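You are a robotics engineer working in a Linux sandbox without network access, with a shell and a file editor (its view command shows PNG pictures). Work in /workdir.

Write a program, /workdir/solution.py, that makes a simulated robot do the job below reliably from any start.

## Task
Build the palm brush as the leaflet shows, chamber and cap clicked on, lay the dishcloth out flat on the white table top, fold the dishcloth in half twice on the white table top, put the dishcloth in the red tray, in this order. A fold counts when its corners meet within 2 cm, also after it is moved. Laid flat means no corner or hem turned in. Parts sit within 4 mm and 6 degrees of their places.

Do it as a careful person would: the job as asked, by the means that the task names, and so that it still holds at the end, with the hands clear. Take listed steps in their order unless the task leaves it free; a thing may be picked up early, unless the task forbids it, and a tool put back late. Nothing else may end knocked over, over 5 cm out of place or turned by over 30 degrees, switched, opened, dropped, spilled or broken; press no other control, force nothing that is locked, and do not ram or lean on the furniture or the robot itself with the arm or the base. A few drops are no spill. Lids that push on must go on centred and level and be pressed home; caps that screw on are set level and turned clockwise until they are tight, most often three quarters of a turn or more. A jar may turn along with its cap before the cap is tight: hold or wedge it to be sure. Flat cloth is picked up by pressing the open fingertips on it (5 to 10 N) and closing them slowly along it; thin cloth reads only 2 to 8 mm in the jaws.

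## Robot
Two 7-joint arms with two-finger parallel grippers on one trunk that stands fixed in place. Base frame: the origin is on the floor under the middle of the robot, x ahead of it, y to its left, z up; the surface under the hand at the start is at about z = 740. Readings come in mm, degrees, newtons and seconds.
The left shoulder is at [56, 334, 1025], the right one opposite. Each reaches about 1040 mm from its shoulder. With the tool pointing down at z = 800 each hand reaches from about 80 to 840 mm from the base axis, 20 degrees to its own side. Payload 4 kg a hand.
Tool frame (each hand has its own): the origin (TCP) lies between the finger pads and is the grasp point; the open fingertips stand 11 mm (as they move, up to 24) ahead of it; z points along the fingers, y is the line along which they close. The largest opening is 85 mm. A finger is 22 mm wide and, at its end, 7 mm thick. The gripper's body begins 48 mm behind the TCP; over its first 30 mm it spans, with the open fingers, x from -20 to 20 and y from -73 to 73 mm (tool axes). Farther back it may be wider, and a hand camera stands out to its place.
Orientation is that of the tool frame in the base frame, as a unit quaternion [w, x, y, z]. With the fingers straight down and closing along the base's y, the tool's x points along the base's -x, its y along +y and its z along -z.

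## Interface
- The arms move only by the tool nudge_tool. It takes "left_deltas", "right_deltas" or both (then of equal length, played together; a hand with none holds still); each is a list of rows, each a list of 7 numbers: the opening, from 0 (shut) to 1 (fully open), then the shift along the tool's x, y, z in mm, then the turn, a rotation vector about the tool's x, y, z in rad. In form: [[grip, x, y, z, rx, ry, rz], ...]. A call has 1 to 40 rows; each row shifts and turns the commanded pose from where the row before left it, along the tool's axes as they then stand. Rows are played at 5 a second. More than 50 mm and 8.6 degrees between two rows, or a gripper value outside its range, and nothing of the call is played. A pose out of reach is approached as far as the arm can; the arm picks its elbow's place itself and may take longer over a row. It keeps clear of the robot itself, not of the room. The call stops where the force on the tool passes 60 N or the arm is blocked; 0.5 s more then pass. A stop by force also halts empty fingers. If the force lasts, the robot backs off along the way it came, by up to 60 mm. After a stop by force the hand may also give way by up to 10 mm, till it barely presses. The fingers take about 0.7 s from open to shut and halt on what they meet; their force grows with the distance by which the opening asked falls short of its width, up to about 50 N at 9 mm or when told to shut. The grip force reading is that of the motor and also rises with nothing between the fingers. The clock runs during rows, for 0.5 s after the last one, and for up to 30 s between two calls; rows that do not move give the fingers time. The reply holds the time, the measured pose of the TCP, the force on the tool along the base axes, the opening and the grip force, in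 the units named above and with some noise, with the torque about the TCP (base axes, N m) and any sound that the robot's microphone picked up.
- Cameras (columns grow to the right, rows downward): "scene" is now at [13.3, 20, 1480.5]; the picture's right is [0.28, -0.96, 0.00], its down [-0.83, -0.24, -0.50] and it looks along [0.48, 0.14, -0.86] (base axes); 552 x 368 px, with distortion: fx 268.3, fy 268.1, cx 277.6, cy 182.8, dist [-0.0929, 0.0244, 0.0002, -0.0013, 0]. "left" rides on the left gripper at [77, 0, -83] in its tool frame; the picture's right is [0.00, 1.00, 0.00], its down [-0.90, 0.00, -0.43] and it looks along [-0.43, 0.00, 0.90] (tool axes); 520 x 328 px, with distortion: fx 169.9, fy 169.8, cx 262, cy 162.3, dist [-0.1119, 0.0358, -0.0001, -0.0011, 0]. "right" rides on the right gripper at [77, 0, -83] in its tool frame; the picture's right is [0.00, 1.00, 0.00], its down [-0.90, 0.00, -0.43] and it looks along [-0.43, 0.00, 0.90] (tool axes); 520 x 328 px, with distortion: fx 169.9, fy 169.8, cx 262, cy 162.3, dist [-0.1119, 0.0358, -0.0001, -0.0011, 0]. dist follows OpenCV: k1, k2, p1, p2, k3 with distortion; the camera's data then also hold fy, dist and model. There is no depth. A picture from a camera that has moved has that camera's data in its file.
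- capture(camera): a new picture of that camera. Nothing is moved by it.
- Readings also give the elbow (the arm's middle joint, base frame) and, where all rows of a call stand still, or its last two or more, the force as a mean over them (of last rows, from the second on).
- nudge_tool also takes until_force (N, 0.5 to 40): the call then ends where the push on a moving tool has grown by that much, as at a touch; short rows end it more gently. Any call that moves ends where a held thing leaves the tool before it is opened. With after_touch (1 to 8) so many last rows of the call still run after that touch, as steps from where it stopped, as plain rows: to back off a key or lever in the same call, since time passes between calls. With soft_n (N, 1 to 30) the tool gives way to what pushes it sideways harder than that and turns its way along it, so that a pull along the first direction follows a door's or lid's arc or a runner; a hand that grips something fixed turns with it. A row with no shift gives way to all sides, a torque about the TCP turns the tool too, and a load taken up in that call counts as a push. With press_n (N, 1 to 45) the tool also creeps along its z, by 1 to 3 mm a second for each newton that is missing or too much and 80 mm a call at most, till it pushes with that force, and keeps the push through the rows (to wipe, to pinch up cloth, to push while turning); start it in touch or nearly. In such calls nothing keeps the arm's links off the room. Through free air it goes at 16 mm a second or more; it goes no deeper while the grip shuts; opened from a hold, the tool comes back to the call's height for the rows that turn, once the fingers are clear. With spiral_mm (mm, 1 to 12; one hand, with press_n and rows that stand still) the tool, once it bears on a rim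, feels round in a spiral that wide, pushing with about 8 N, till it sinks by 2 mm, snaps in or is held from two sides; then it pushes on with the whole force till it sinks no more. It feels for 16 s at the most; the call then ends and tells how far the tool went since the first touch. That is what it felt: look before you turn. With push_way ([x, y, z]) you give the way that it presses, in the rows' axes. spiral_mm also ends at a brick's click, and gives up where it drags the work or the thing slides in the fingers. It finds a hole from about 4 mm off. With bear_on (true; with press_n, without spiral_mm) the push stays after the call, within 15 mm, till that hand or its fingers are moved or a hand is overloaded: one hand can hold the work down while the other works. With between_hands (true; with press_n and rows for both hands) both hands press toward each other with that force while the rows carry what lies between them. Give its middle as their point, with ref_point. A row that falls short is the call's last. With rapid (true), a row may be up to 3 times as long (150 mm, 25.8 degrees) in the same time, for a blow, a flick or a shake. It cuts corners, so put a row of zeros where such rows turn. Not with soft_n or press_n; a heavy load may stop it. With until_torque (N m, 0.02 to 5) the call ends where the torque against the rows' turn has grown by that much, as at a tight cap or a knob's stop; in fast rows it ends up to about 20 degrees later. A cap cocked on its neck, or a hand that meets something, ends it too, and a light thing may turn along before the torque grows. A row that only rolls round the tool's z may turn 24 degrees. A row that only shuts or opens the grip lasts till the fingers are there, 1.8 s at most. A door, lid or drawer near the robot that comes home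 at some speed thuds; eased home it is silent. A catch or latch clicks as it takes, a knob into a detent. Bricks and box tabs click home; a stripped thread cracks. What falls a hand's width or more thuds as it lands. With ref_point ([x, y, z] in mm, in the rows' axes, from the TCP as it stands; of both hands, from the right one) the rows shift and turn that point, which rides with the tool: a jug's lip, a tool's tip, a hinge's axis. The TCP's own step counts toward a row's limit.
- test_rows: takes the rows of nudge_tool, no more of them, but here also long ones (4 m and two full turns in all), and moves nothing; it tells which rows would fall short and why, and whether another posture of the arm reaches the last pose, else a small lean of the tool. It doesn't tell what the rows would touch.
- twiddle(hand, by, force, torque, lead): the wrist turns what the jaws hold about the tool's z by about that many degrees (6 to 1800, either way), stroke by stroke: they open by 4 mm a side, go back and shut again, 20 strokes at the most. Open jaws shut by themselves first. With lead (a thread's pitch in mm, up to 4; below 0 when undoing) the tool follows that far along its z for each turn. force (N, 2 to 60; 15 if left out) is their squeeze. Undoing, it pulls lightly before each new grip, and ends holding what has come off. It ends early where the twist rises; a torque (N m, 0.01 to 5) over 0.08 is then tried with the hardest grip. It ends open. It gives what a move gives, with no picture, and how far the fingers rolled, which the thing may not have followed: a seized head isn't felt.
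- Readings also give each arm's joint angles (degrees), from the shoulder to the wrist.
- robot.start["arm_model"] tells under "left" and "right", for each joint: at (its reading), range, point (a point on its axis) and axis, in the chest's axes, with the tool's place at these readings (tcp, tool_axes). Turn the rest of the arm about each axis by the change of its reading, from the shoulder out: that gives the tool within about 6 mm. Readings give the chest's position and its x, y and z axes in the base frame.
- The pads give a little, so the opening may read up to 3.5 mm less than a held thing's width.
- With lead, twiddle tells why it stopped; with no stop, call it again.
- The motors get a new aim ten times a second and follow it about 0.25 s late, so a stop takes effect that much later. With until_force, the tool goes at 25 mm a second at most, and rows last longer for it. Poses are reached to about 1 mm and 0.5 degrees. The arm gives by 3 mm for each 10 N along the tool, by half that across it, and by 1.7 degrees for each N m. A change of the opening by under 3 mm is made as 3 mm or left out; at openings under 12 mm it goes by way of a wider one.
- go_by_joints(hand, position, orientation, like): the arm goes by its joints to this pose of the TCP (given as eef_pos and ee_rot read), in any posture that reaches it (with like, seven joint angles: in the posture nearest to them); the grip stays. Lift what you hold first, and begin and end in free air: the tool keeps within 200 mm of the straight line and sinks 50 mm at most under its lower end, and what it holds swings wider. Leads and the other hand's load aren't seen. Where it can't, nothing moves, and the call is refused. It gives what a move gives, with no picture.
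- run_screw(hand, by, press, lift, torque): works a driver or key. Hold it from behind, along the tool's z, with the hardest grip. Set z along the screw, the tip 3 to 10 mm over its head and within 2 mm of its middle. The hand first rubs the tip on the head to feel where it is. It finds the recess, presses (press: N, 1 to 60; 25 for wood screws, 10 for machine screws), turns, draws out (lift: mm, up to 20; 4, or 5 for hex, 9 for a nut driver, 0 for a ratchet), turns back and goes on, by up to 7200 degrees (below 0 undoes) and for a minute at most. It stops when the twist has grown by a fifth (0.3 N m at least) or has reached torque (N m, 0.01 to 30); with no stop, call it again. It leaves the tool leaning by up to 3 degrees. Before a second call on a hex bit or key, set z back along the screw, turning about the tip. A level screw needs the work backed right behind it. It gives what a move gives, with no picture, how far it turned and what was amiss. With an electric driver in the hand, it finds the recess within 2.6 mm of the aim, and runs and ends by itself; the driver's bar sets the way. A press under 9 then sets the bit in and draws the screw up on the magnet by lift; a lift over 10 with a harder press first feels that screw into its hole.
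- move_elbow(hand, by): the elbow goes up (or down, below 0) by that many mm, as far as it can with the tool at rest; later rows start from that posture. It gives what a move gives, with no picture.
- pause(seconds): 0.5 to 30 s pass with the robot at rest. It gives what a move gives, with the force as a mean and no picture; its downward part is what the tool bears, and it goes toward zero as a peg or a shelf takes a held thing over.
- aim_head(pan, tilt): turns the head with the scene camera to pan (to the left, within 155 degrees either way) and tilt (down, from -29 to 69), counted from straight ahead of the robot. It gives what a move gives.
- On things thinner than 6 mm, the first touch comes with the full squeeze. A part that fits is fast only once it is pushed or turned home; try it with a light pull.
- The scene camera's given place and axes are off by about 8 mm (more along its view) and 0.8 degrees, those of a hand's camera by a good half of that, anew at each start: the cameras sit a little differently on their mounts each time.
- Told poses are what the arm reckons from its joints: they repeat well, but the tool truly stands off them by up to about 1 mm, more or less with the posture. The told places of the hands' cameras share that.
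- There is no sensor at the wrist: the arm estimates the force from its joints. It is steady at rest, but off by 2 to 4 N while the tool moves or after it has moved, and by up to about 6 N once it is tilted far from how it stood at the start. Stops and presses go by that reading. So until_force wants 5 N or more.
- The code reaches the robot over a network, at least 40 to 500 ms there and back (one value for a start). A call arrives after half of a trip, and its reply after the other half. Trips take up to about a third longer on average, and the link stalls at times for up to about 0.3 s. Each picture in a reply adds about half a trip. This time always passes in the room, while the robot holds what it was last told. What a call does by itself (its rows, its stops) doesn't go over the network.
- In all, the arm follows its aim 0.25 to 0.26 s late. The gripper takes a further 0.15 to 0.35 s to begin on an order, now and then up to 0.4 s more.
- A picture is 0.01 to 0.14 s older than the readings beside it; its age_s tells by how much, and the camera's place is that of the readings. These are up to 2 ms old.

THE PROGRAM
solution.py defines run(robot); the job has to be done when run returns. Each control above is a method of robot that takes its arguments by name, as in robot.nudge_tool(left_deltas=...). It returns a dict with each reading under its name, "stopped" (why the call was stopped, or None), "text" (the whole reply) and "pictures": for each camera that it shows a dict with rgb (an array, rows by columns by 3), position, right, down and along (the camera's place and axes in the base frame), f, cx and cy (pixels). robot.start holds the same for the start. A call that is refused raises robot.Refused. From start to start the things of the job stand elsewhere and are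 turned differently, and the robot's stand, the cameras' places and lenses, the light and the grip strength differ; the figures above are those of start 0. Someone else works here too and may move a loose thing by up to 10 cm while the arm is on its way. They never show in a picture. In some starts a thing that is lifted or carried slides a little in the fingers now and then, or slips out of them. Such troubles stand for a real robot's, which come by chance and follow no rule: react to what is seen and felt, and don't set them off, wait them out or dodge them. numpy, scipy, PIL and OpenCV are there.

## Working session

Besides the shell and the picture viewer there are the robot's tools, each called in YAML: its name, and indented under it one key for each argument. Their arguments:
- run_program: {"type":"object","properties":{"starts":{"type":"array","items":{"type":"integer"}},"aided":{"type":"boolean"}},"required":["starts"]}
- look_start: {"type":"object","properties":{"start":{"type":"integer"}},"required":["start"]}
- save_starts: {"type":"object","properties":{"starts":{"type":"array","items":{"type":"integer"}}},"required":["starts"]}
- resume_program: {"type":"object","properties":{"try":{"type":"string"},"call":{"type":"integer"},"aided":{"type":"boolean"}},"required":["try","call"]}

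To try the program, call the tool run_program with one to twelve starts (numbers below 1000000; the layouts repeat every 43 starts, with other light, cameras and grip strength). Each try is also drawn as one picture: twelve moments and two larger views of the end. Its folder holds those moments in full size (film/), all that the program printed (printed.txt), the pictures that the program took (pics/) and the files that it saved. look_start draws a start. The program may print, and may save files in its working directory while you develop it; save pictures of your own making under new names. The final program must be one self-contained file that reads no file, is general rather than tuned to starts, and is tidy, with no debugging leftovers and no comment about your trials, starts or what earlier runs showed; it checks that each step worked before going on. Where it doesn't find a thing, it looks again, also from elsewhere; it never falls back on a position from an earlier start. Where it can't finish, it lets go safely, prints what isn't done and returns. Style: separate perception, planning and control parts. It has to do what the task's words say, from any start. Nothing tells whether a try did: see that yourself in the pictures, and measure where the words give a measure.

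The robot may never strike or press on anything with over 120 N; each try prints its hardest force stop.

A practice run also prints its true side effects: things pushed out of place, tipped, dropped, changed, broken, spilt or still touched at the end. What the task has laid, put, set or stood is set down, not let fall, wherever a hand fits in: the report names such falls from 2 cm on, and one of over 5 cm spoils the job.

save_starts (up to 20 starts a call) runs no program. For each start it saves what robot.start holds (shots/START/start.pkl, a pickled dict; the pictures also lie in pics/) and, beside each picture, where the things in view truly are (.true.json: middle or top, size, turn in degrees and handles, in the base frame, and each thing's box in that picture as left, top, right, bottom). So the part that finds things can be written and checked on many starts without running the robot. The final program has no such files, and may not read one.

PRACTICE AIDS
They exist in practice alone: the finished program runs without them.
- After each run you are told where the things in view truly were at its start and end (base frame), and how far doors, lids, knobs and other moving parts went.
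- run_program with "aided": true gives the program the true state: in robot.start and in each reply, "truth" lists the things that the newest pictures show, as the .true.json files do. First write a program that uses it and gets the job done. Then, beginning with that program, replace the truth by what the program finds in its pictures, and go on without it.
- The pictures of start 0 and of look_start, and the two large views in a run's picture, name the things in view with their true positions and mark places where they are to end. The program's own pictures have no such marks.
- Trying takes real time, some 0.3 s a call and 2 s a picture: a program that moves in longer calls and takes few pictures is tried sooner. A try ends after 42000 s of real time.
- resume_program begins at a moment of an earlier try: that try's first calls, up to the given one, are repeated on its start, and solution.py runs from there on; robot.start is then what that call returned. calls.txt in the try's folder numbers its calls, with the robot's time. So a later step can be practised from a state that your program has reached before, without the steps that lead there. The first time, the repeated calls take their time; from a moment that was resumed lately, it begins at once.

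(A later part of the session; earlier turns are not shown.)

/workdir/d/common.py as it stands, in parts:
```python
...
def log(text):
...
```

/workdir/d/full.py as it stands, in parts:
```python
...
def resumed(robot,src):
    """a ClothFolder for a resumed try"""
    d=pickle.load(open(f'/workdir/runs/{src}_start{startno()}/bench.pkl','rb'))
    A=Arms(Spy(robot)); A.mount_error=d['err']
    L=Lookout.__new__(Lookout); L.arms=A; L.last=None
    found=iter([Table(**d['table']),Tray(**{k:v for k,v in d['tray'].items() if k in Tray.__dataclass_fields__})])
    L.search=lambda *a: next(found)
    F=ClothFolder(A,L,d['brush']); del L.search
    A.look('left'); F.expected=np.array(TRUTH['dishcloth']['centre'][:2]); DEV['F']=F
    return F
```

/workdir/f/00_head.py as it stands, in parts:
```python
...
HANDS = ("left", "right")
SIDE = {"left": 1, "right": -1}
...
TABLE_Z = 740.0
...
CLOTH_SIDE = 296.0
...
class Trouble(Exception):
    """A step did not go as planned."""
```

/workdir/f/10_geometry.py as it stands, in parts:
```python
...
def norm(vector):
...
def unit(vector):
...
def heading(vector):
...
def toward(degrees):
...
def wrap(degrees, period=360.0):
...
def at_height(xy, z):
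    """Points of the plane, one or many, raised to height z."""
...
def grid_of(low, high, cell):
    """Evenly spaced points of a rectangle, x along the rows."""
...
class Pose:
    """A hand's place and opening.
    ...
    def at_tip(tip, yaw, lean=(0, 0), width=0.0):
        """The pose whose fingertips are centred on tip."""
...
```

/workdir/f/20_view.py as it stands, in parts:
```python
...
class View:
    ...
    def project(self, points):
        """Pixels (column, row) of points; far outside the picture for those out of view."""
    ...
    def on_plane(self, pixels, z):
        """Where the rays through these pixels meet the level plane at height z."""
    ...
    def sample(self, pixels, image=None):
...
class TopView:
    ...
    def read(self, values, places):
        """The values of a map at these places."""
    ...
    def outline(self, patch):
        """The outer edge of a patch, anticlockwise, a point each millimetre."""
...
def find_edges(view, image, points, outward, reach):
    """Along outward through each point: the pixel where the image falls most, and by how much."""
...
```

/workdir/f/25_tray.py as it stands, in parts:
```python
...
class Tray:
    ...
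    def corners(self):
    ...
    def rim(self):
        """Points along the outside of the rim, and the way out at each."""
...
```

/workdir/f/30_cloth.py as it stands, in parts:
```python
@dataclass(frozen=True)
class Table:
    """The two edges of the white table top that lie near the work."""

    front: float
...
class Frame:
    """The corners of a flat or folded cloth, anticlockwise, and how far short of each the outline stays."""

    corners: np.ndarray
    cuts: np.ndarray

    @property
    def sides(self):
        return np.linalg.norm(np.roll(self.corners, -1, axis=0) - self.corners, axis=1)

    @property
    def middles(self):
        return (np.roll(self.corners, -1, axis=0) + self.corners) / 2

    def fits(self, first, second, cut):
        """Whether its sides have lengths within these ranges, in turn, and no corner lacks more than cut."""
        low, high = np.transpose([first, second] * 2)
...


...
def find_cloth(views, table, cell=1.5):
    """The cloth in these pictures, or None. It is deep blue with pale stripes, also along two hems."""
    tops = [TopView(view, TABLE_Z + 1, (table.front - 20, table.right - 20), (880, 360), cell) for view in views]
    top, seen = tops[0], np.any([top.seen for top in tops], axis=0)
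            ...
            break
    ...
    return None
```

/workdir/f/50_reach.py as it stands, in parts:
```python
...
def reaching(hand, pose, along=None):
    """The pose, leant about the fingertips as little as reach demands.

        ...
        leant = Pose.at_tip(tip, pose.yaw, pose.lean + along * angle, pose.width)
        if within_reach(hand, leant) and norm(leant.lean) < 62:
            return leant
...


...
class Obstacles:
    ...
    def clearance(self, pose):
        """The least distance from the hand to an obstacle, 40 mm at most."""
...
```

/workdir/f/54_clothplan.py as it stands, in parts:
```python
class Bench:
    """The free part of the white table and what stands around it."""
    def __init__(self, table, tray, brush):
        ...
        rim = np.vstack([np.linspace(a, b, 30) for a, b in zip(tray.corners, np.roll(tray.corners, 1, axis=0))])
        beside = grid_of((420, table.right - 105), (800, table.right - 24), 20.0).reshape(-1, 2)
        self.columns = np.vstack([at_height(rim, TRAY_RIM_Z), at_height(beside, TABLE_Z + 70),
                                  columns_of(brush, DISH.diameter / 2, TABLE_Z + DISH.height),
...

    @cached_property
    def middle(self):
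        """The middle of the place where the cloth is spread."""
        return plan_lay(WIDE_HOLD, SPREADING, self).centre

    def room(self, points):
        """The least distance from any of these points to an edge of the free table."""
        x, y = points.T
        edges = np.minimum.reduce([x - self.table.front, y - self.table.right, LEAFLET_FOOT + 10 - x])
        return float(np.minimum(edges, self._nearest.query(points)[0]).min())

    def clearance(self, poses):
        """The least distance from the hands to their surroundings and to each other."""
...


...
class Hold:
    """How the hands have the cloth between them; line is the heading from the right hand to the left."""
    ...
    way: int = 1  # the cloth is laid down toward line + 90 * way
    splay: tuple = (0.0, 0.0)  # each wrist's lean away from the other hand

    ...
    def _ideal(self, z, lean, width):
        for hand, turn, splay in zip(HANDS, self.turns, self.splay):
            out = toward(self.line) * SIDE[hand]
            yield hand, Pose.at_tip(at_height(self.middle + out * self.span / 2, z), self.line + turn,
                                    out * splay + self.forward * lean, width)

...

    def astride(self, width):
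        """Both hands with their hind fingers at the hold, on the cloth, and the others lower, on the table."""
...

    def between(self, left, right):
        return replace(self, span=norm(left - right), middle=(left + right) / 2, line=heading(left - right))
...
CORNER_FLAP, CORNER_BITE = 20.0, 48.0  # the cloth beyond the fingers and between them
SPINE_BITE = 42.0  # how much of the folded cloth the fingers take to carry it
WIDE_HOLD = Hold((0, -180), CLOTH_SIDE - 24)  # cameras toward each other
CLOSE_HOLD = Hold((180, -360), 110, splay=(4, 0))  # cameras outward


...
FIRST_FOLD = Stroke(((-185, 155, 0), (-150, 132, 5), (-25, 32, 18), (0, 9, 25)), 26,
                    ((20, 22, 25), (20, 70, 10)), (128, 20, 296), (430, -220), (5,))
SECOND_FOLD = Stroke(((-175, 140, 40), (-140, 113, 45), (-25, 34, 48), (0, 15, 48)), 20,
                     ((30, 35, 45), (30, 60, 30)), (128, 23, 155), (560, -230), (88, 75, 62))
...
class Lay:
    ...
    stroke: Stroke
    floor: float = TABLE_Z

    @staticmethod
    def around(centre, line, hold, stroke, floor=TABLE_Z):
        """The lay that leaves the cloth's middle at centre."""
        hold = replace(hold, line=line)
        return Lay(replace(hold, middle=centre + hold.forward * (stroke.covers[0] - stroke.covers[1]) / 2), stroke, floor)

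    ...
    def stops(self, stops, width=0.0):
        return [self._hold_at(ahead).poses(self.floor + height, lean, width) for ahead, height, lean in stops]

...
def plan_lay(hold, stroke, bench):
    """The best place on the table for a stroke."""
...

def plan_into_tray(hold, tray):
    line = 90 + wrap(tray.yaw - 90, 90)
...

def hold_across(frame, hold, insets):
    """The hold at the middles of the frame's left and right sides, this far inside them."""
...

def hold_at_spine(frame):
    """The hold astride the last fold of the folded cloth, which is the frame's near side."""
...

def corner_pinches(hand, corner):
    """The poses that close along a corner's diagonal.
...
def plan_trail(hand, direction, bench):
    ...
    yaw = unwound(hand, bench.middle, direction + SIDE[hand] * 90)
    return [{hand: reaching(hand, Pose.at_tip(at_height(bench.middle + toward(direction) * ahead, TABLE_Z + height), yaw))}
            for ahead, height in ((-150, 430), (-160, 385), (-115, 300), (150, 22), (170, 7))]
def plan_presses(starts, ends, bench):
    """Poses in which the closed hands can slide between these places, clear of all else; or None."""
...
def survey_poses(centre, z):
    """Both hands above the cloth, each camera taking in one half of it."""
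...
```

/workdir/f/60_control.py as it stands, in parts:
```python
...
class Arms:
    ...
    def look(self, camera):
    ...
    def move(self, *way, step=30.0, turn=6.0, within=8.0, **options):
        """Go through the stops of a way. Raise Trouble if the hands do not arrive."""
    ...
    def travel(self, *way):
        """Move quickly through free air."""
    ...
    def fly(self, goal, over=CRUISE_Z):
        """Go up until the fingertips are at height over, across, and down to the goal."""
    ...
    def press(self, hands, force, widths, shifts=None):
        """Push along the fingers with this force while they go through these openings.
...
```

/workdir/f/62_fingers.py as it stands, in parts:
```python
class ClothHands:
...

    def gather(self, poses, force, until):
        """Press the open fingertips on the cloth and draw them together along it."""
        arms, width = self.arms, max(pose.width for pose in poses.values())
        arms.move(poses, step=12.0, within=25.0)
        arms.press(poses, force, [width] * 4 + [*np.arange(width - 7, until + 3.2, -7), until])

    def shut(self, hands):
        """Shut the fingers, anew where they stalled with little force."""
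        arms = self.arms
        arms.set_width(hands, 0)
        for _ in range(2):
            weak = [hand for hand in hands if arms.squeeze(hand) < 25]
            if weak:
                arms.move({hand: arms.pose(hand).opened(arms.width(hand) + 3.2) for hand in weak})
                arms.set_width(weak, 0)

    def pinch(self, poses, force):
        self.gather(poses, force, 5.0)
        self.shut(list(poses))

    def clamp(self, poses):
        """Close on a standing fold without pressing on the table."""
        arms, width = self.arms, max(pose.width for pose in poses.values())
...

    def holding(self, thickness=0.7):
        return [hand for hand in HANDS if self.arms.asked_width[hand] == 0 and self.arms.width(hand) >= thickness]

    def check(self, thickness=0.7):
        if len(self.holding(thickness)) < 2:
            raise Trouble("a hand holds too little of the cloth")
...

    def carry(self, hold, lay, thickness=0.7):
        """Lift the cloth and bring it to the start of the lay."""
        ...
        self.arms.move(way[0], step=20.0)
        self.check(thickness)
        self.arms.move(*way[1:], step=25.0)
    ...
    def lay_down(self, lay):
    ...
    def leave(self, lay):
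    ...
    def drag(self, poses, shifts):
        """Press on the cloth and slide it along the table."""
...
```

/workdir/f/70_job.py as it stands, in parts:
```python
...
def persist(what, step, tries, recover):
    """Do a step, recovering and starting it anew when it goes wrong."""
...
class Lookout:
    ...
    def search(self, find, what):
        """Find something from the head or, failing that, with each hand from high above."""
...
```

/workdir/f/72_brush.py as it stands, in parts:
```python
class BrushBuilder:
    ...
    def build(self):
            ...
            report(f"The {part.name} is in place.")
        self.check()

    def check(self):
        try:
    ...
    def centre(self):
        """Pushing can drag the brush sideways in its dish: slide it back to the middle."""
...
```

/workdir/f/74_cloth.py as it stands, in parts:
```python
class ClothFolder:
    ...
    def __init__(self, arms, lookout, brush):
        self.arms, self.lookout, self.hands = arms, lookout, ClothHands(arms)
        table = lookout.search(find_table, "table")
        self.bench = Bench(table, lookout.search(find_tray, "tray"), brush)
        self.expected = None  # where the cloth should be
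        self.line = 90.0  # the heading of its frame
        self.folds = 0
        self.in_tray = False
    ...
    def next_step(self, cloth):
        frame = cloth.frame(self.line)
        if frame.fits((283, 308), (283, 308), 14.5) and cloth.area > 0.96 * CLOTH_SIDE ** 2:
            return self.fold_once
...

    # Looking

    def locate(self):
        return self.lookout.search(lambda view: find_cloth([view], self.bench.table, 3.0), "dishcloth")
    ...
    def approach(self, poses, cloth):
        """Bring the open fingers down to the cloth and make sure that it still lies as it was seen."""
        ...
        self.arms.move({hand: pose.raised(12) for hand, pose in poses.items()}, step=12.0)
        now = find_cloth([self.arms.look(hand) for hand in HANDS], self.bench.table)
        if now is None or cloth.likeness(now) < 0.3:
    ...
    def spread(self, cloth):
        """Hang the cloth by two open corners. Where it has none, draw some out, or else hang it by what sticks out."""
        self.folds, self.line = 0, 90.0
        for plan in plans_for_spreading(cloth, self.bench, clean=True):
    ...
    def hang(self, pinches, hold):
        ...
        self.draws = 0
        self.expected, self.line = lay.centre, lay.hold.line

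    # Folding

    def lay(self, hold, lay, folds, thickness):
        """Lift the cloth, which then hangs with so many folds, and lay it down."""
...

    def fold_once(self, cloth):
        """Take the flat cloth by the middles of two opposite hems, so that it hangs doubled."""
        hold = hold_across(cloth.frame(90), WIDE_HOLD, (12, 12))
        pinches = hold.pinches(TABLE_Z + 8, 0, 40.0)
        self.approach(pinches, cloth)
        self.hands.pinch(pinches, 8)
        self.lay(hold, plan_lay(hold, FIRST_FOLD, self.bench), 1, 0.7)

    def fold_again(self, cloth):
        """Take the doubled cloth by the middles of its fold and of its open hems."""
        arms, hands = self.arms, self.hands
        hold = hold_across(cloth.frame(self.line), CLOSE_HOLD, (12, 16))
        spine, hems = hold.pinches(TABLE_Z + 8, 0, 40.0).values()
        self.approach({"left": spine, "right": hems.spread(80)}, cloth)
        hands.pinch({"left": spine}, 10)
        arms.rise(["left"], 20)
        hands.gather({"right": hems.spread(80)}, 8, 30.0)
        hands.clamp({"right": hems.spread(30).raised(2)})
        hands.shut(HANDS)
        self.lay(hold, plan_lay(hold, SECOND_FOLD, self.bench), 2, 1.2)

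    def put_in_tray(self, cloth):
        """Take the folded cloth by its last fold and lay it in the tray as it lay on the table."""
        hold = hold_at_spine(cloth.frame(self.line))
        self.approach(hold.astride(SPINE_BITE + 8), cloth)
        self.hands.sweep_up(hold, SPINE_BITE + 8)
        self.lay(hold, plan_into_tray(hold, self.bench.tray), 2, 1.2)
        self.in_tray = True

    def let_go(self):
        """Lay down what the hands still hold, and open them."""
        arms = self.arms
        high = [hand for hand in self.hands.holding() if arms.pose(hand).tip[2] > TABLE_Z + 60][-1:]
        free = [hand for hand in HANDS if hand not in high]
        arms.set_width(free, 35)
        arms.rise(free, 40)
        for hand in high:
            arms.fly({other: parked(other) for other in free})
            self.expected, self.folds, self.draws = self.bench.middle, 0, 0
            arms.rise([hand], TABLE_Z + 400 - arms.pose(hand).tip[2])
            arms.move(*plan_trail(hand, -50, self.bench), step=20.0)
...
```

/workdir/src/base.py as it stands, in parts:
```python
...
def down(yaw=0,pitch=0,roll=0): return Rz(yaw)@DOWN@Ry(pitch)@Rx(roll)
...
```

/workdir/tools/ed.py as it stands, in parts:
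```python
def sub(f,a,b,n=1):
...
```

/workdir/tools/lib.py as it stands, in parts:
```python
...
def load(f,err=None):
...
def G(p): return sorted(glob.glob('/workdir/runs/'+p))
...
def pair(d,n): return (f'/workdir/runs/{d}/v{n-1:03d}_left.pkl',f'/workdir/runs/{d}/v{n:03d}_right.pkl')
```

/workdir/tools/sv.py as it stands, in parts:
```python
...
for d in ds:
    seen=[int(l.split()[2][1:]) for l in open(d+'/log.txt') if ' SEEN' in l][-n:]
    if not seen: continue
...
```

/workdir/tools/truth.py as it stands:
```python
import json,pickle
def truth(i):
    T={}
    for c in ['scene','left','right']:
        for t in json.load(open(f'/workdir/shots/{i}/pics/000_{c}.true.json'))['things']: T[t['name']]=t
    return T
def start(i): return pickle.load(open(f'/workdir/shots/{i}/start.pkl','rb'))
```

View /workdir/v/a.png

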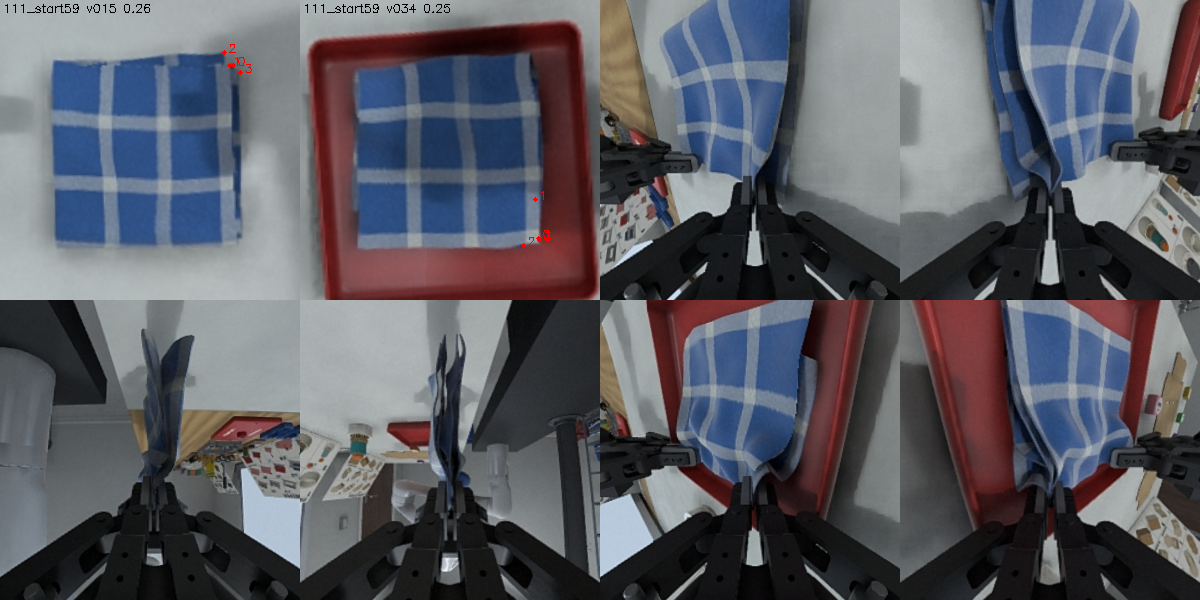

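```bash
cd /workdir
mkdir -p src/f_old && cp f/*.py src/f_old/
python - <<'P'
exec(open('/workdir/tools/ed.py').read())
f='f/30_cloth.py'
sub(f,'''@dataclass(frozen=True)
class Corner:''','''def find_front_edge(views, table):
    """The table, its front edge measured closely in pictures from right above it; or None."""
    points = at_height([[table.front, y] for y in np.arange(table.right + 30, -60, 8.0)], TABLE_Z)
    found = []
    for view in views:
        pixels, contrast = find_edges(view, np.exp(view.tints[..., 2]), points, np.tile([-1.0, 0, 0], (len(points), 1)), 36)
        places = view.on_plane(pixels, TABLE_Z)
        tints = view.sample(view.project(at_height(places + [7, 0], TABLE_Z))[None], view.tints)[0]
        found += list(places[(contrast > 0.2) & (np.abs(tints[:, :2]).max(axis=1) < 0.1) & (tints[:, 2] > -0.6), 0])
    return replace(table, front=float(np.median(found))) if len(found) > 12 else None


@dataclass(frozen=True)
class Corner:''')
sub(f,"(table.front - 20, table.right - 20)","(table.front + 2, table.right - 20)")
sub(f,'''"""The cloth in these pictures, or None. It is deep blue with pale stripes, also along two hems."""''','''"""The cloth on the table in these pictures, or None. It is deep blue with pale stripes, also along two hems."""''')
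f='f/54_clothplan.py'
sub(f,'''    def room(self, points):''','''    @cached_property
    def lane(self):
        """The y at which there is most room to fold the cloth from the front edge."""
        def merit(y):
            hold = SideHold(np.array([self.table.front - EDGE_GAP, y]), 90.0, CLOTH_SIDE / 2 - 2 * SIDE_BITE)
            target = hold.ahead(CLOTH_SIDE - 22)
            gap = min(map(self.clearance, hold.entering() + hold.flipping(target) + target.leaving(ON_TABLE)))
            strain = max(abs(pose.lean[0]) for stop in hold.entering() for pose in stop.values())
            return min(gap, 25) - 10 * strain - 0.03 * abs(y - FIRST_FOLD.home[1])
        return float(max(np.arange(self.table.right + 110, -170, 10), key=merit))

    def room(self, points):''')
between(f,'''    splay: tuple = (0.0, 0.0)''','''    @property
    def forward''','\n')
sub(f,'''        for hand, turn, splay in zip(HANDS, self.turns, self.splay):
            out = toward(self.line) * SIDE[hand]
            yield hand, Pose.at_tip(at_height(self.middle + out * self.span / 2, z), self.line + turn,
                                    out * splay + self.forward * lean, width)''','''        for hand, turn in zip(HANDS, self.turns):
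            tip = self.middle + toward(self.line) * SIDE[hand] * self.span / 2
            yield hand, Pose.at_tip(at_height(tip, z), self.line + turn, self.forward * lean, width)''')
between(f,'''    def astride(self''','''    def between(self''','')
sub(f,'''SPINE_BITE = 42.0  # how much of the folded cloth the fingers take to carry it\n''','')
sub(f,'''CLOSE_HOLD = Hold((180, -360), 110, splay=(4, 0))  # cameras outward\n''','')
between(f,'SECOND_FOLD = Stroke','\n\n@dataclass(frozen=True)\nclass Lay','')
between(f,'def plan_into_tray','def hold_across','')
between(f,'def hold_at_spine','def corner_pinches','')
sub(f,"    floor: float = TABLE_Z\n","")
sub(f,"def around(centre, line, hold, stroke, floor=TABLE_Z):","def around(centre, line, hold, stroke):")
sub(f," / 2), stroke, floor)"," / 2), stroke)")
s=open(f).read().replace("self.floor + height","TABLE_Z + height"); open(f,'w').write(s)
open('f/56_edgeplan.py','w').write('''OVERHANG = 24.0  # how far an end of the folded cloth is slid out over the table's front edge
EDGE_GAP = 15.0  # from that edge to the middle of a finger that passes it
SIDE_BITE = 19.0  # how far the fingers reach in from the cloth's sides
SLACK = 12.0  # left in the end between the hands, since a taut one creases
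DRAWN = np.array([-9.0, -3.0])  # from the far corners to where the near ones come to lie on them

# Ways of letting go, as (height of the lower fingertips, mm drawn back to the sides, lean).
ON_TABLE = ((13, 0, 50), (13, 38, 50), (60, 42, 45), (120, 42, 20))
IN_TRAY = ((19, 0, 45), (31, 22, 45), (49, 34, 45), (120, 42, 20))


@dataclass(frozen=True)
class SideHold:
    """How the hands, leaning in from the sides, have all layers of one end by their faces.

    The middle and the span are those of the lower fingertips; line is the heading from the right hand to the left.
    """

    middle: np.ndarray
    line: float
    span: float

    @staticmethod
    def between(left, right):
        """The hold at these points of the cloth's sides."""
        return SideHold((left + right) / 2, heading(left - right), norm(left - right) - 2 * SIDE_BITE)

    @property
    def forward(self):
        return toward(self.line - 90)

    def ahead(self, by):
        return replace(self, middle=self.middle + self.forward * by)

    def blend(self, other, share):
        return SideHold(*(a + (b - a) * share for a, b in zip(vars(self).values(), vars(other).values())))

    def poses(self, height, roll, lean, width=0.0, back=0.0):
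        """Both hands, rolled from 0 (the end points to the robot) through 90 (up) to 180 (away)."""
        poses = {}
        for hand in HANDS:
            out, (across, up) = toward(self.line) * SIDE[hand], toward(lean) * width / 2
            tip = at_height(self.middle + out * (self.span / 2 + back - across), TABLE_Z + height + up)
            pose = Pose.at_tip(tip, self.line - 90 + SIDE[hand] * (180 + roll), out * lean, width)
            poses[hand] = reaching(hand, pose, self.forward)
        return poses

    def entering(self):
        """Down beside the overhang and in under it."""
        return [self.poses(height, 0, 45, 56, back) for height, back in ((50, 34), (-18, 34), (-18, 0))]

    def closing(self):
        """The lower fingers rise to the table's level while the upper ones come down."""
        return [self.poses(2 - 20 * share, 0, 52 - 7 * share, 56 * share) for share in (*np.linspace(1, 0, 8)[1:], 0, 0)]

    def flipping(self, target):
        """In an arc to the target, turning the end over."""
        slack = replace(self, span=target.span)
        return [slack.blend(target, share).poses(*stop) for share, *stop in (
            (0.02, 22, 10, 52), (0.2, 68, 55, 54), (0.48, 98, 95, 57), (0.75, 72, 145, 54), (0.95, 32, 175, 50),
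            (1, ON_TABLE[0][0], 180, 50))]

    def lifting(self, length):
        """Up until the cloth of this length hangs free."""
        return [self.ahead(ahead).poses(*stop) for ahead, *stop in (
            (3, 22, 10, 52), (25, 70, 50, 54), (70, 135, 90, 57), (80, length + 60, 90, 57))]

    def landing(self, length):
        """To this hold in the tray. The near rim sweeps the hanging layers back, so that none folds under."""
        return [self.ahead(ahead).poses(*stop) for ahead, *stop in (
            (-190, length + 60, 90, 57), (-198, length - 7, 90, 57), (-135, length - 12, 100, 57), (-90, 95, 120, 54),
            (-45, 58, 150, 50), (-10, 30, 175, 45), (0, IN_TRAY[0][0], 180, 45))]

    def leaving(self, way):
        """The upper fingers rise; then the hands draw back to the sides."""
        height, _, lean = way[0]
        opening = [self.poses(height, 180, lean, width) for width in (12, 24, 24, 24)]
        return opening + [self.poses(height, 180, lean, 24, back) for height, back, lean in way[1:]]


@dataclass(frozen=True)
class Folded:
    """The folded cloth, its open hems on the right, with its far and near corners (left, right)."""

    far: np.ndarray
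    near: np.ndarray
    front: float  # the table's edge

    @staticmethod
    def seen(frame, lengths, front):
        """From the frame of what lies on the table and the whole lengths of its sides."""
        far = frame.corners[[1, 0]]
        ways = frame.corners[[2, 3]] - far
        return Folded(far, far + ways * (lengths / np.linalg.norm(ways, axis=1))[:, None], front)

    @property
    def lengths(self):
        return np.linalg.norm(self.far - self.near, axis=1)

    @property
    def ways(self):
        return (self.far - self.near) / self.lengths[:, None]

    @property
    def overhangs(self):
        return (self.front - self.near[:, 0]) / self.ways[:, 0]

    def points(self, from_near):
        """The points of the two sides that lie this far from the near corners."""
        return self.near + self.ways * np.reshape(from_near, (-1, 1))

    def hold(self):
        return SideHold.between(*self.points(self.overhangs - EDGE_GAP))

    def fold_target(self):
        """The hold that lays the near corners on the far ones."""
        left, right = self.points(self.lengths - self.overhangs + EDGE_GAP) + DRAWN
        return SideHold.between(right + unit(left - right) * (self.hold().span + 2 * SIDE_BITE - SLACK), right)

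    def hanging_length(self):
        return float(np.mean(self.lengths - self.overhangs + EDGE_GAP))

    def tray_target(self, tray):
        """The hold that lays the cloth in the middle of the tray."""
        centred = SideHold(tray.centre, 90 + wrap(tray.yaw - 90, 90), self.hold().span - SLACK)
        return centred.ahead(self.hanging_length() - self.lengths.mean() / 2)

    def slide(self, lane):
        """Where to press and where to slide to (left hand, right hand) next; None once it lies ready.

        It goes sideways into the lane first, then out over the edge; the hands are on the side that leads.
        """
        middle, across = (self.far + self.near).mean(axis=0) / 2, unit(self.near[0] - self.near[1])
        if abs(middle[1] - lane) > 16 or abs(heading(self.ways.sum(axis=0))) > 7:
            side = int(middle[1] > lane)
            inward = 1 if side else -1
            reach = (self.lengths[side] - 30, max(self.overhangs[side], 0) + 30)
            starts = np.array([self.points(length)[side] + across * inward * 28 for length in reach])
            y = lane - inward * (norm(self.near[0] - self.near[1]) / 2 - 28)
            return starts, np.array([[starts[1, 0] + reach[0] - reach[1], y], [starts[1, 0], y]])
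        if np.abs(self.overhangs - OVERHANG).max() > 7:
            reach = np.maximum(self.overhangs, OVERHANG) + 16
            starts = self.points(reach) + np.outer([-20, 20], across)
            return starts, np.column_stack([self.front + reach - OVERHANG, starts[:, 1]])
        return None
''')
f='f/62_fingers.py'
between(f,'    def clamp(self','    def holding','')
sub(f,'''    def gather(self, poses, force, until):
        """Press the open fingertips on the cloth and draw them together along it."""
        arms, width = self.arms, max(pose.width for pose in poses.values())
        arms.move(poses, step=12.0, within=25.0)
        arms.press(poses, force, [width] * 4 + [*np.arange(width - 7, until + 3.2, -7), until])

''','')
sub(f,'''        self.gather(poses, force, 5.0)
        self.shut(list(poses))
''','''        """Press the open fingertips on the cloth and draw them together along it."""
        arms, width = self.arms, max(pose.width for pose in poses.values())
        arms.move(poses, step=12.0, within=25.0)
        arms.press(poses, force, [width] * 4 + [*np.arange(width - 7, 8.2, -7), 5])
        self.shut(list(poses))

    def take_by_faces(self, hold):
        """From beside the overhang, put a finger under each of its corners and close on them."""
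        _, beside, under = hold.entering()
        self.arms.move(beside, step=15.0)
        self.arms.move(under, step=8.0)
        self.arms.move(*hold.closing())
        self.shut(HANDS)
        self.check()

    def put_down(self, hold, way):
        """Let go of the end that was held by its faces, and turn the wrists back from their stops."""
        *low, high = hold.leaving(way)
        self.arms.move(*low, step=8.0)
        self.arms.travel(high, hold.poses(way[-1][0], 90, 20, 24, 60))
''')
s=open(f).read().replace("def carry(self, hold, lay, thickness=0.7)","def carry(self, hold, lay)").replace("self.check(thickness)","self.check()").replace("def holding(self, thickness=0.7)","def holding(self)").replace(">= thickness]",">= 0.7]").replace("def check(self, thickness=0.7)","def check(self)").replace("self.holding(thickness)","self.holding()"); open(f,'w').write(s)
f='f/74_cloth.py'
sub(f,'''        table = lookout.search(find_table, "table")
        self.bench = Bench(table, lookout.search(find_tray, "tray"), brush)
''','''        tray = lookout.search(find_tray, "tray")
        self.bench = Bench(persist("measure the table", self.measure_table, 3, arms.park), tray, brush)
''')
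sub(f,'''        self.line = 90.0  # the heading of its frame
''','''        self.lengths = None  # of the folded cloth's left and right sides
''')
between(f,'''        frame = cloth.frame(self.line)
        if frame.fits((283''','''    # Looking''','''        frame = cloth.frame(90)
        if frame.fits((283, 308), (283, 308), 14.5) and cloth.area > 0.96 * CLOTH_SIDE ** 2:
            return self.fold_once
        hidden = 45 if cloth.outline[:, 0].min() < self.bench.table.front + 6 else 0
        if self.folds == 1 and frame.fits((132, 165), (280 - hidden, 315), 25):
            return self.fold_again
        if self.folds == 2 and frame.fits((130, 175), (125 - hidden, 175), 30):
            return None if self.in_tray else self.put_in_tray
        return self.spread

''')
sub(f,'''    def locate(self):''','''    def measure_table(self):
        rough = self.lookout.search(find_table, "table")
        self.arms.fly(survey_poses(np.array([rough.front + 90, -270]), 890))
        table = find_front_edge([self.arms.look(hand) for hand in HANDS], rough)
        if table is None:
            raise Trouble("its front edge is not to be seen")
        return table

    def locate(self):''')
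sub(f,'''        now = find_cloth([self''','''        self.confirm(cloth)

    def confirm(self, cloth):
        now = find_cloth([self''')
sub(f,"self.folds, self.line = 0, 90.0","self.folds = 0")
sub(f,"self.expected, self.line = lay.centre, lay.hold.line\n","self.expected = lay.centre\n")
between(f,'    def lay(self, hold','    def let_go','''    def fold_once(self, cloth):
        """Take the flat cloth by the middles of two opposite hems, so that it hangs doubled, and lay it down."""
        hands, hold = self.hands, hold_across(cloth.frame(90))
        pinches, lay = hold.pinches(TABLE_Z + 8, 0, 40.0), plan_lay(hold, FIRST_FOLD, self.bench)
        self.approach(pinches, cloth)
        hands.pinch(pinches, 8)
        hands.check()
        self.folds, self.expected = 1, lay.centre
        hands.carry(hold, lay)
        hands.lay_down(lay)
        hands.leave(lay)

    def take_near_end(self, cloth):
        """Take the folded cloth's near end if it lies ready, and return how it lay; else slide it that way."""
        frame, front = cloth.frame(90), self.bench.table.front
        if cloth.outline[:, 0].min() > front + 6 or self.lengths is None:
            self.lengths = frame.sides[[1, 3]]
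        folded = Folded.seen(frame, self.lengths, front)
        slide = folded.slide(self.bench.lane)
        if slide:
            starts, ends = slide
            poses = plan_presses(starts, ends, self.bench)
            if poses is None:
                raise Trouble("there is no room to slide the cloth")
            self.expected = cloth.centre + (ends - starts).mean(axis=0)
            self.hands.drag(poses, dict(zip(HANDS, ends - starts)))
            return None
        self.arms.fly(folded.hold().entering()[0], over=865)
        self.confirm(cloth)
        self.hands.take_by_faces(folded.hold())
        return folded

    def fold_again(self, cloth):
        """Turn the near end of the doubled cloth over onto the far one."""
        folded = self.take_near_end(cloth)
        if folded:
            target = folded.fold_target()
            *arc, down = folded.hold().flipping(target)
            self.folds, self.expected = 2, target.ahead(-60).middle
            self.arms.move(*arc, step=15.0, turn=8.0)
            self.arms.move(down, step=8.0)
            self.hands.put_down(target, ON_TABLE)

    def put_in_tray(self, cloth):
        """Take the folded cloth by its last fold and lay it in the tray."""
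        folded, arms = self.take_near_end(cloth), self.arms
        if folded:
            target, length = folded.tray_target(self.bench.tray), folded.hanging_length()
            hold = replace(folded.hold(), span=target.span)
            above, *landing = target.landing(length)
            arms.move(*hold.lifting(length), step=15.0, turn=8.0)
            self.hands.check()
            arms.move(hold.ahead(80).blend(target.ahead(-190), 0.5).poses(length + 60, 90, 57), above, step=20.0)
            self.hands.check()
            self.in_tray, self.expected = True, self.bench.tray.centre
            arms.move(*landing, step=12.0, turn=8.0)
            self.hands.put_down(target, IN_TRAY)

''')
f='f/54_clothplan.py'
between(f,'def hold_across','def corner_pinches','''def hold_across(frame):
    """The hold just inside the middles of the flat cloth's left and right hems."""
    left, right = frame.middles[[1, 3]]
    inset = unit(left - right) * 12
    return WIDE_HOLD.between(left - inset, right + inset)


''')
P
./mk && cat tools/plancheck.py | head -30; cat tools/ed.py
```

```text
exec(open('/workdir/tools/lib.py').read()); exec(open('/workdir/tools/truth.py').read())
import time
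for n in range(43):
    T=truth(n); tb=T['white table top']['top']; tr=T['red tray']; t0=time.time()
    b=Bench(Table(tb[0]-395,tb[1]-690),Tray(np.array(tr['centre'][:2]),tr['yaw']),np.array(T['drip dish']['centre'][:2]))
    out=f"{n} {b.middle}"
    h1=replace(WIDE_HOLD,middle=b.middle); l1=plan_lay(h1,FIRST_FOLD,b); l1.way_from(h1)
    h2=replace(CLOSE_HOLD,span=120,middle=l1.centre,line=95); p2=h2.pinches(748,0,40.); l2=plan_lay(h2,SECOND_FOLD,b); w2=l2.way_from(h2)
    h3=replace(CLOSE_HOLD,middle=l2.hold.middle+l2.hold.forward*5,line=l2.hold.line); p3=h3.pinches(749,10,44.); l3=plan_into_tray(h3,b.tray); w3=l3.way_from(h3)+l3.stops(INTO_TRAY.down)
    le=lambda s,f:[int(p.lean@f) for p in s.values()]
    tu=lambda ss:max(int(wrist_turn(h,p.tcp,p.yaw)) for s in ss for h,p in s.items())
    print(out,'| f1',l1.centre,'room %.0f ease %.0f'%(b.room(l1.footprint()),l1.ease(b)),'| p2 %.0f'%b.clearance(p2),[int(norm(p.lean)) for p in p2.values()],tu([p2]+w2),'f2',l2.centre,l2.hold.line,'%.0f %.0f'%(b.room(l2.footprint()),l2.ease(b)),le(l2.stops(SECOND_FOLD.down)[-1],l2.hold.forward),'| p3 %.0f'%b.clearance(p3),'tray',int(l3.hold.line),le(w3[-1],l3.hold.forward),[int(norm(p.lean)) for p in w3[4].values()],tu([p3]+w3),'%.1fs'%(time.time()-t0))
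def sub(f,a,b,n=1):
    f='/workdir/'+f; s=open(f).read(); assert a in s,(f,a); open(f,'w').write(s.replace(a,b,n))
def between(f,a,b,new):
    """replace from the start of a up to (not including) b"""
    f='/workdir/'+f; s=open(f).read(); i=s.index(a); j=s.index(b,i+1) if b else len(s); open(f,'w').write(s[:i]+new+s[j:])
```

```bash
cd /workdir && cat > tools/plancheck.py <<'P'
exec(open('/workdir/tools/lib.py').read()); exec(open('/workdir/tools/truth.py').read())
import time
for n in range(43):
    T=truth(n); tb=T['white table top']['top']; tr=T['red tray']; t0=time.time()
    b=Bench(Table(tb[0]-400,tb[1]-695),Tray(np.array(tr['centre'][:2]),tr['yaw']),np.array(T['drip dish']['centre'][:2]))
    h1=replace(WIDE_HOLD,middle=b.middle); l1=plan_lay(h1,FIRST_FOLD,b); y=b.lane; F=b.table.front
    S=Folded(np.array([[F+274,y+72],[F+274,y-72]]),np.array([[F-24,y+72],[F-24,y-72]]),F); h=S.hold(); t=S.fold_target()
    g=[min(map(b.clearance,x)) for x in (h.entering(),h.flipping(t),t.leaving(ON_TABLE))]
    st=max(abs(p.lean[0]) for s in h.entering()+h.closing() for p in s.values())
    Pk=Folded(S.near+[145,0],S.near,F); tt=Pk.tray_target(b.tray); L=Pk.hanging_length(); way=tt.landing(L)
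    g2=[b.clearance(s) for s in way[-1:]+tt.leaving(IN_TRAY)]
    fl=max(abs(p.lean@tt.forward) for s in way for p in s.values())
    print(n,f"y {tb[2]:.0f} {T['white table top']['yaw']:.0f} F{F:.0f} R{b.table.right:.0f} f1 {l1.centre.astype(int)} lane {y:.0f} gaps {np.round(g).astype(int)} st {st:.0f} tray {tt.line:.0f} gap {min(g2):.0f} fl {fl:.0f} {time.time()-t0:.1f}s")
P
python tools/plancheck.py | cut -d' ' -f1,4- 
```

```text
0 90 F260 R-495 f1 [ 460 -220] lane -235 gaps [18 40 40] st 0 tray 85 gap 6 fl 7 0.2s
1 90 F260 R-545 f1 [ 460 -235] lane -325 gaps [18 32 27] st 0 tray 88 gap 6 fl 10 0.2s
2 90 F310 R-545 f1 [ 505 -220] lane -225 gaps [18 38 33] st 0 tray 83 gap 6 fl 2 0.2sTraceback (most recent call last):
  File "/workdir/tools/plancheck.py", line 10, in <module>
    Pk=Folded(S.near+[145,0],S.near,F); tt=Pk.tray_target(b.tray); L=Pk.hanging_length(); way=tt.landing(L)
                                                                                              ~~~~~~~~~~^^^
  File "<string>", line 1135, in landing
  File "<string>", line 1110, in poses
  File "<string>", line 677, in reaching
Trouble: the left hand cannot reach there
```

```bash
cd /workdir && sed -i 's/norm(leant.lean) < 62/norm(leant.lean) < 70/' f/50_reach.py && python tools/plancheck.py | cut -d' ' -f1,4- | sed 's/ [0-9.]*s$//; s/gaps //; s/st 0 //; s/tray //' | paste - - 
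```

```text
0 90 F260 R-495 f1 [ 460 -220] lane -235 [18 40 40] 85 gap 6 fl 7	1 90 F260 R-545 f1 [ 460 -235] lane -325 [18 32 27] 88 gap 6 fl 10
2 90 F310 R-545 f1 [ 505 -220] lane -225 [18 38 33] 83 gap 6 fl 2	3 90 F210 R-595 f1 [ 415 -235] lane -275 [18 29 40] 97 gap 6 fl 32
4 90 F210 R-545 f1 [ 400 -265] lane -275 [18 40 40] 87 gap 6 fl 20	5 90 F210 R-445 f1 [ 430 -220] lane -275 [18  8 -7] 94 gap 6 fl 11
6 90 F310 R-495 f1 [ 505 -220] lane -225 [18 39 40] 95 gap 6 fl 3	7 90 F210 R-545 f1 [ 460 -265] lane -335 [18 26 21] 90 gap 6 fl 21
8 90 F210 R-545 f1 [ 430 -220] lane -275 [18 40 40] 86 gap 6 fl 23	9 90 F260 R-545 f1 [ 445 -235] lane -235 [18 31 33] 90 gap 6 fl 6
10 90 F210 R-545 f1 [ 430 -250] lane -285 [18 32 32] 87 gap 6 fl 26	11 90 F210 R-545 f1 [ 430 -295] lane -365 [18 16 -2] 92 gap 6 fl 12
12 90 F210 R-545 f1 [ 430 -220] lane -275 [18 40 40] 97 gap 6 fl 31	13 90 F310 R-645 f1 [ 505 -220] lane -285 [18 33 35] 87 gap 6 fl 5
14 90 F210 R-545 f1 [ 400 -265] lane -275 [18 39 36] 76 gap 6 fl 29	15 90 F210 R-545 f1 [ 400 -235] lane -275 [18 40 37] 93 gap 6 fl 26
16 90 F210 R-495 f1 [ 430 -220] lane -275 [18 32 27] 94 gap 6 fl 17	17 90 F310 R-495 f1 [ 505 -220] lane -225 [18 40 40] 91 gap 6 fl 0
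18 90 F210 R-545 f1 [ 430 -235] lane -325 [18 32 27] 91 gap 6 fl 22	19 90 F210 R-545 f1 [ 415 -235] lane -275 [18 40 40] 92 gap 6 fl 17Traceback (most recent call last):
  File "/workdir/tools/plancheck.py", line 4, in <module>
    T=truth(n); tb=T['white table top']['top']; tr=T['red tray']; t0=time.time()
                                                   ~^^^^^^^^^^^^
KeyError: 'red tray'
```

```bash
cd /workdir && cat tools/truth.py && python - <<'P'
exec(open('/workdir/tools/lib.py').read()); exec(open('/workdir/tools/truth.py').read())
from collections import defaultdict
D=defaultdict(list)
for n in range(50):
    T=truth(n); tb=T['white table top']['top']; F,R=tb[0]-400,tb[1]-695
    for k,t in T.items():
        c=t.get('centre',t.get('top'))
        if c and c[1]<R+10: D[k].append((c[0]-F,c[1]-R,c[2]-740,*t.get('size',[0,0,0])[:3],t.get('yaw',0)))
for k,v in D.items():
    try: v=np.array(v); print(k,len(v),v.min(0),v.max(0))
    except Exception: print(k,v[0])
P
```

```text
import json,pickle
def truth(i):
    T={}
    for c in ['scene','left','right']:
        for t in json.load(open(f'/workdir/shots/{i}/pics/000_{c}.true.json'))['things']: T[t['name']]=t
    return T
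def start(i): return pickle.load(open(f'/workdir/shots/{i}/start.pkl','rb'))
```

```bash
cd /workdir && python - <<'P'
import glob,pickle,numpy as np
from collections import defaultdict
np.set_printoptions(precision=0,suppress=True,linewidth=150)
D=defaultdict(list)
for d in sorted(glob.glob('runs/096*')+glob.glob('runs/070*')+glob.glob('runs/058*')):
    T=pickle.load(open(sorted(glob.glob(d+'/v*.pkl'))[-1],'rb'))['truth']
    if 'white table top' not in T: continue
    tb=T['white table top']['top']; F,R=tb[0]-400,tb[1]-695
    for k,t in T.items():
        c=t.get('centre',t.get('top'))
        if c and c[1]<R+10: D[k].append((c[0]-F,c[1]-R,c[2]-740,*(list(t.get('size',[]))+[0,0,0])[:3],t.get('yaw',0)))
for k,v in D.items():
    v=np.array(v); print(k,len(v),v.min(0),v.max(0))
P
```

```text
sweeper cover 23 [ 370. -135.   17.  200.  152.   35.  -90.] [ 370. -135.   17.  200.  152.   35.  -90.]
dust pan 15 [ 495. -135.   16.  128.   37.   32.  -90.] [ 565. -135.   16.  128.   37.   32.  -90.]
corner bumper 9 [ 530. -291.   15.   27.   27.   14.  -90.] [ 530. -291.   15.   27.   27.   14.  -90.]
thumb nut 1 [ 530. -343.   15.   27.   27.   15.  -90.] [ 530. -343.   15.   27.   27.   15.  -90.]
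sweeper chassis 1 [ 385. -395.   28.  248.  150.   57.  -90.] [ 385. -395.   28.  248.  150.   57.  -90.]
sweeper parts holder 1 [ 530. -395.   10.  250.   50.   20.  -90.] [ 530. -395.   10.  250.   50.   20.  -90.]
```

```bash
cd /workdir && python - <<'P'
exec(open('/workdir/tools/ed.py').read())
between('f/30_cloth.py','def find_front_edge','@dataclass(frozen=True)\nclass Corner','''def refine_table(views, rough):
    """The table's edges from the hands' cameras, which see the white end close by; or None."""
    along = np.arange(30, 330, 6.0)
    edges = []
    for axis, outward in enumerate(-np.eye(3)[:2]):
        points = at_height([rough.front, rough.right] + np.outer(along, np.eye(2)[1 - axis]), TABLE_Z)
        found = []
        for view in views:
            white = np.exp(view.tints[..., 1] + view.tints[..., 2])
            pixels, contrast = find_edges(view, white, points, np.tile(outward, (len(points), 1)), 48)
            places = at_height(view.on_plane(pixels, TABLE_Z), TABLE_Z)
            tints = view.sample(view.project(places - 7 * outward)[None], view.tints)[0]
            found += list(places[(contrast > 0.15) & (np.abs(tints[:, :2]).max(axis=1) < 0.1) & (tints[:, 2] > -0.6), axis])
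        if len(found) < 10:
            return None
        edges.append(float(np.median(found)))
    return Table(*edges)


''')
sub('f/74_cloth.py','''np.array([rough.front + 90, -270]), 890))
        table = find_front_edge(''','''np.array([rough.front + 90, rough.right + 240]), 900))
        table = refine_table(''')
sub('f/74_cloth.py','"its front edge is not to be seen"','"its edges are not to be seen"')
sub('f/54_clothplan.py','''grid_of((420, table.right - 105), (800, table.right - 24), 20.0)''','''grid_of((table.front + 270, table.right - 130), (800, table.right - 29), 20.0)''')
sub('f/54_clothplan.py','at_height(beside, TABLE_Z + 70)','at_height(beside, TABLE_Z + 42)')
sub('tools/plancheck.py',"tr=T['red tray']; t0","tr=T.get('red tray') or dict(T['set tray'],centre=T['set tray']['top']); t0")
exec(open('/workdir/tools/lib.py').read())
for d in G('096_start5*'):
    b=pickle.load(open(d+'/bench.pkl','rb')); seen=[int(l.split()[2][1:]) for l in open(d+'/log.txt') if ' SEEN' in l and 'fold_again' in l][0]
    vs=[load(f) for f in pair(d.split('/')[-1],seen)]; t=vs[0].truth['white table top']
    print(d[-7:],t['top'][0]-400,t['top'][1]-695,b['table'],refine_table(vs,Table(**b['table'])))
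P
python tools/plancheck.py | cut -d' ' -f1,4- | sed 's/ [0-9.]*s$//; s/gaps //; s/st 0 //; s/tray //; s/ gap 6//; s/ 90 F/ F/' | paste - - 
```

```text
start52 260.0 -545.0 {'front': 258.0, 'right': -564.0} None
start53 210.0 -545.0 {'front': 210.0, 'right': -540.0} None
start54 210.0 -545.0 {'front': 204.0, 'right': -564.0} None
start55 210.0 -545.0 {'front': 198.0, 'right': -543.0} None
start56 310.0 -645.0 {'front': 300.0, 'right': -675.0} None
start57 210.0 -545.0 {'front': 207.0, 'right': -546.0} None
start58 210.0 -545.0 {'front': 216.0, 'right': -543.0} None
start59 210.0 -495.0 {'front': 201.0, 'right': -504.0} None
0 F260 R-495 f1 [ 460 -220] lane -235 [18 40 40] 85 fl 7	1 F260 R-545 f1 [ 460 -235] lane -325 [18 40 40] 88 fl 10
2 F310 R-545 f1 [ 505 -220] lane -225 [18 38 33] 83 fl 2	3 F210 R-595 f1 [ 415 -235] lane -275 [18 29 40] 97 fl 32
4 F210 R-545 f1 [ 400 -265] lane -275 [18 40 40] 87 fl 20	5 F210 R-445 f1 [ 430 -220] lane -275 [18 30 11] 94 fl 11
6 F310 R-495 f1 [ 505 -220] lane -225 [18 39 40] 95 fl 3	7 F210 R-545 f1 [ 460 -265] lane -345 [18 40 36] 90 fl 21
8 F210 R-545 f1 [ 430 -220] lane -275 [18 40 40] 86 fl 23	9 F260 R-545 f1 [ 445 -235] lane -235 [18 31 33] 90 fl 6
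10 F210 R-545 f1 [ 430 -250] lane -285 [18 32 32] 87 fl 26	11 F210 R-545 f1 [ 430 -295] lane -375 [18 30 11] 92 fl 12
12 F210 R-545 f1 [ 430 -220] lane -275 [18 40 40] 97 fl 31	13 F310 R-645 f1 [ 505 -220] lane -285 [18 33 35] 87 fl 5
14 F210 R-545 f1 [ 400 -265] lane -275 [18 39 36] 76 fl 29	15 F210 R-545 f1 [ 400 -235] lane -275 [18 40 37] 93 fl 26
16 F210 R-495 f1 [ 430 -220] lane -275 [18 40 40] 94 fl 17	17 F310 R-495 f1 [ 505 -220] lane -225 [18 40 40] 91 fl 0
18 F210 R-545 f1 [ 430 -235] lane -325 [18 38 40] 91 fl 22	19 F210 R-545 f1 [ 415 -235] lane -275 [18 40 40] 92 fl 17
20 F210 R-545 f1 [ 445 -235] lane -305 [18 40 37] 84 fl 27	21 F210 R-545 f1 [ 430 -220] lane -275 [18 40 40] 117 fl 37
22 F210 R-545 f1 [ 445 -265] lane -365 [18 37 20] 75 fl 27	23 F260 R-595 f1 [ 460 -295] lane -375 [18 40 39] 89 fl 13
24 F260 R-545 f1 [ 460 -220] lane -235 [18 29 28] 76 fl 24	25 F210 R-545 f1 [ 430 -220] lane -275 [18 40 40] 94 fl 29
26 F260 R-595 f1 [ 460 -295] lane -395 [18 40 36] 85 fl 14	Traceback (most recent call last):
  File "/workdir/tools/plancheck.py", line 10, in <module>
    Pk=Folded(S.near+[145,0],S.near,F); tt=Pk.tray_target(b.tray); L=Pk.hanging_length(); way=tt.landing(L)
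                                                                                              ~~~~~~~~~~^^^
  File "<string>", line 1142, in landing
  File "<string>", line 1117, in poses
  File "<string>", line 684, in reaching
Trouble: the left hand cannot reach there
```

```bash
cd /workdir && python - <<'P'
exec(open('/workdir/tools/ed.py').read())
f='f/56_edgeplan.py'
sub(f,"reaching(hand, pose, self.forward)","reaching(hand, pose, toward(0))")
sub(f,"(-190, length + 60, 90, 57), (-198, length - 7, 90, 57), (-135, length - 12, 100, 57), (-90, 95, 120, 54),","(-190, length + 60, 90, 50), (-198, length - 7, 90, 50), (-135, length - 12, 100, 50), (-90, 95, 120, 50),")
sub('tools/plancheck.py',"abs(p.lean@tt.forward)","abs(p.lean[0])")
sub('tools/plancheck.py',"for n in range(43)","for n in [3,12,14,21,24,*range(27,43)]")
P
python tools/plancheck.py | cut -d' ' -f1,4- | sed 's/ [0-9.]*s$//; s/gaps //; s/st 0 //; s/tray //; s/ gap 6//; s/ 90 F/ F/' | paste - - ; python - <<'P'
exec(open('/workdir/tools/lib.py').read())
src=open('f/30_cloth.py').read(); src=src[src.index('def refine_table'):src.index('@dataclass(frozen=True)\nclass Corner')]
exec(src.replace("        if len(found) < 10:","        print(axis,len(found),np.round(np.percentile(found,[10,50,90])) if found else '',end=' ')\n        if 0:").replace('np.median(found)','np.median(found+[0])'))
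for d in G('096_start5[2369]'):
    b=pickle.load(open(d+'/bench.pkl','rb')); seen=[int(l.split()[2][1:]) for l in open(d+'/log.txt') if ' SEEN' in l and 'fold_again' in l][0]
    vs=[load(f) for f in pair(d.split('/')[-1],seen)]; refine_table(vs,Table(**b['table'])); print(vs[1].position)
P
```

```text
3 F210 R-595 f1 [ 415 -235] lane -275 [18 29 40] 97 fl 23	12 F210 R-545 f1 [ 430 -220] lane -275 [18 40 40] 97 fl 23
14 F210 R-545 f1 [ 400 -265] lane -275 [18 39 36] 76 fl 12	21 F210 R-545 f1 [ 430 -220] lane -275 [18 40 40] 117 fl 23
24 F260 R-545 f1 [ 460 -220] lane -235 [18 29 28] 76 fl 12	27 F210 R-545 f1 [ 430 -235] lane -295 [18 28 40] 111 fl 18
28 F210 R-545 f1 [ 430 -220] lane -275 [18 36 40] 85 fl 21	29 F210 R-545 f1 [ 430 -220] lane -275 [18 40 40] 84 fl 16
30 F210 R-545 f1 [ 430 -220] lane -275 [18 40 40] 80 fl 9	31 F210 R-545 f1 [ 430 -220] lane -275 [18 40 40] 86 fl 6
32 F260 R-445 f1 [ 460 -220] lane -235 [18 40 40] 99 fl 8	33 F260 R-545 f1 [ 460 -220] lane -255 [18 40 40] 83 fl 6
34 F210 R-545 f1 [ 430 -235] lane -275 [18 28 35] 106 fl 17	35 F260 R-545 f1 [ 460 -220] lane -235 [18 27 22] 80 fl 9
36 F210 R-545 f1 [ 430 -235] lane -305 [18 36 40] 88 fl 21	37 F260 R-495 f1 [ 445 -220] lane -245 [18 34 28] 82 fl 7
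38 F260 R-545 f1 [ 445 -220] lane -255 [18 29 30] 89 fl 12	39 F210 R-495 f1 [ 430 -220] lane -275 [18 40 40] 92 fl 21
40 F210 R-545 f1 [ 430 -220] lane -285 [18 37 24] 74 fl 14	41 F210 R-545 f1 [ 430 -235] lane -335 [18 40 40] 79 fl 12
42 F210 R-595 f1 [ 400 -250] lane -345 [18 34 40] 94 fl 16	
0 38 [218. 219. 231.] 1 0  [ 441.07 -298.97  981.53]
0 50 [209. 209. 210.] 1 0  [ 428.6  -319.27  978.32]
0 19 [309. 310. 310.] 1 0  [ 489.48 -292.    972.17]
0 52 [208. 209. 210.] 1 0  [ 429.67 -290.19  981.29]
```

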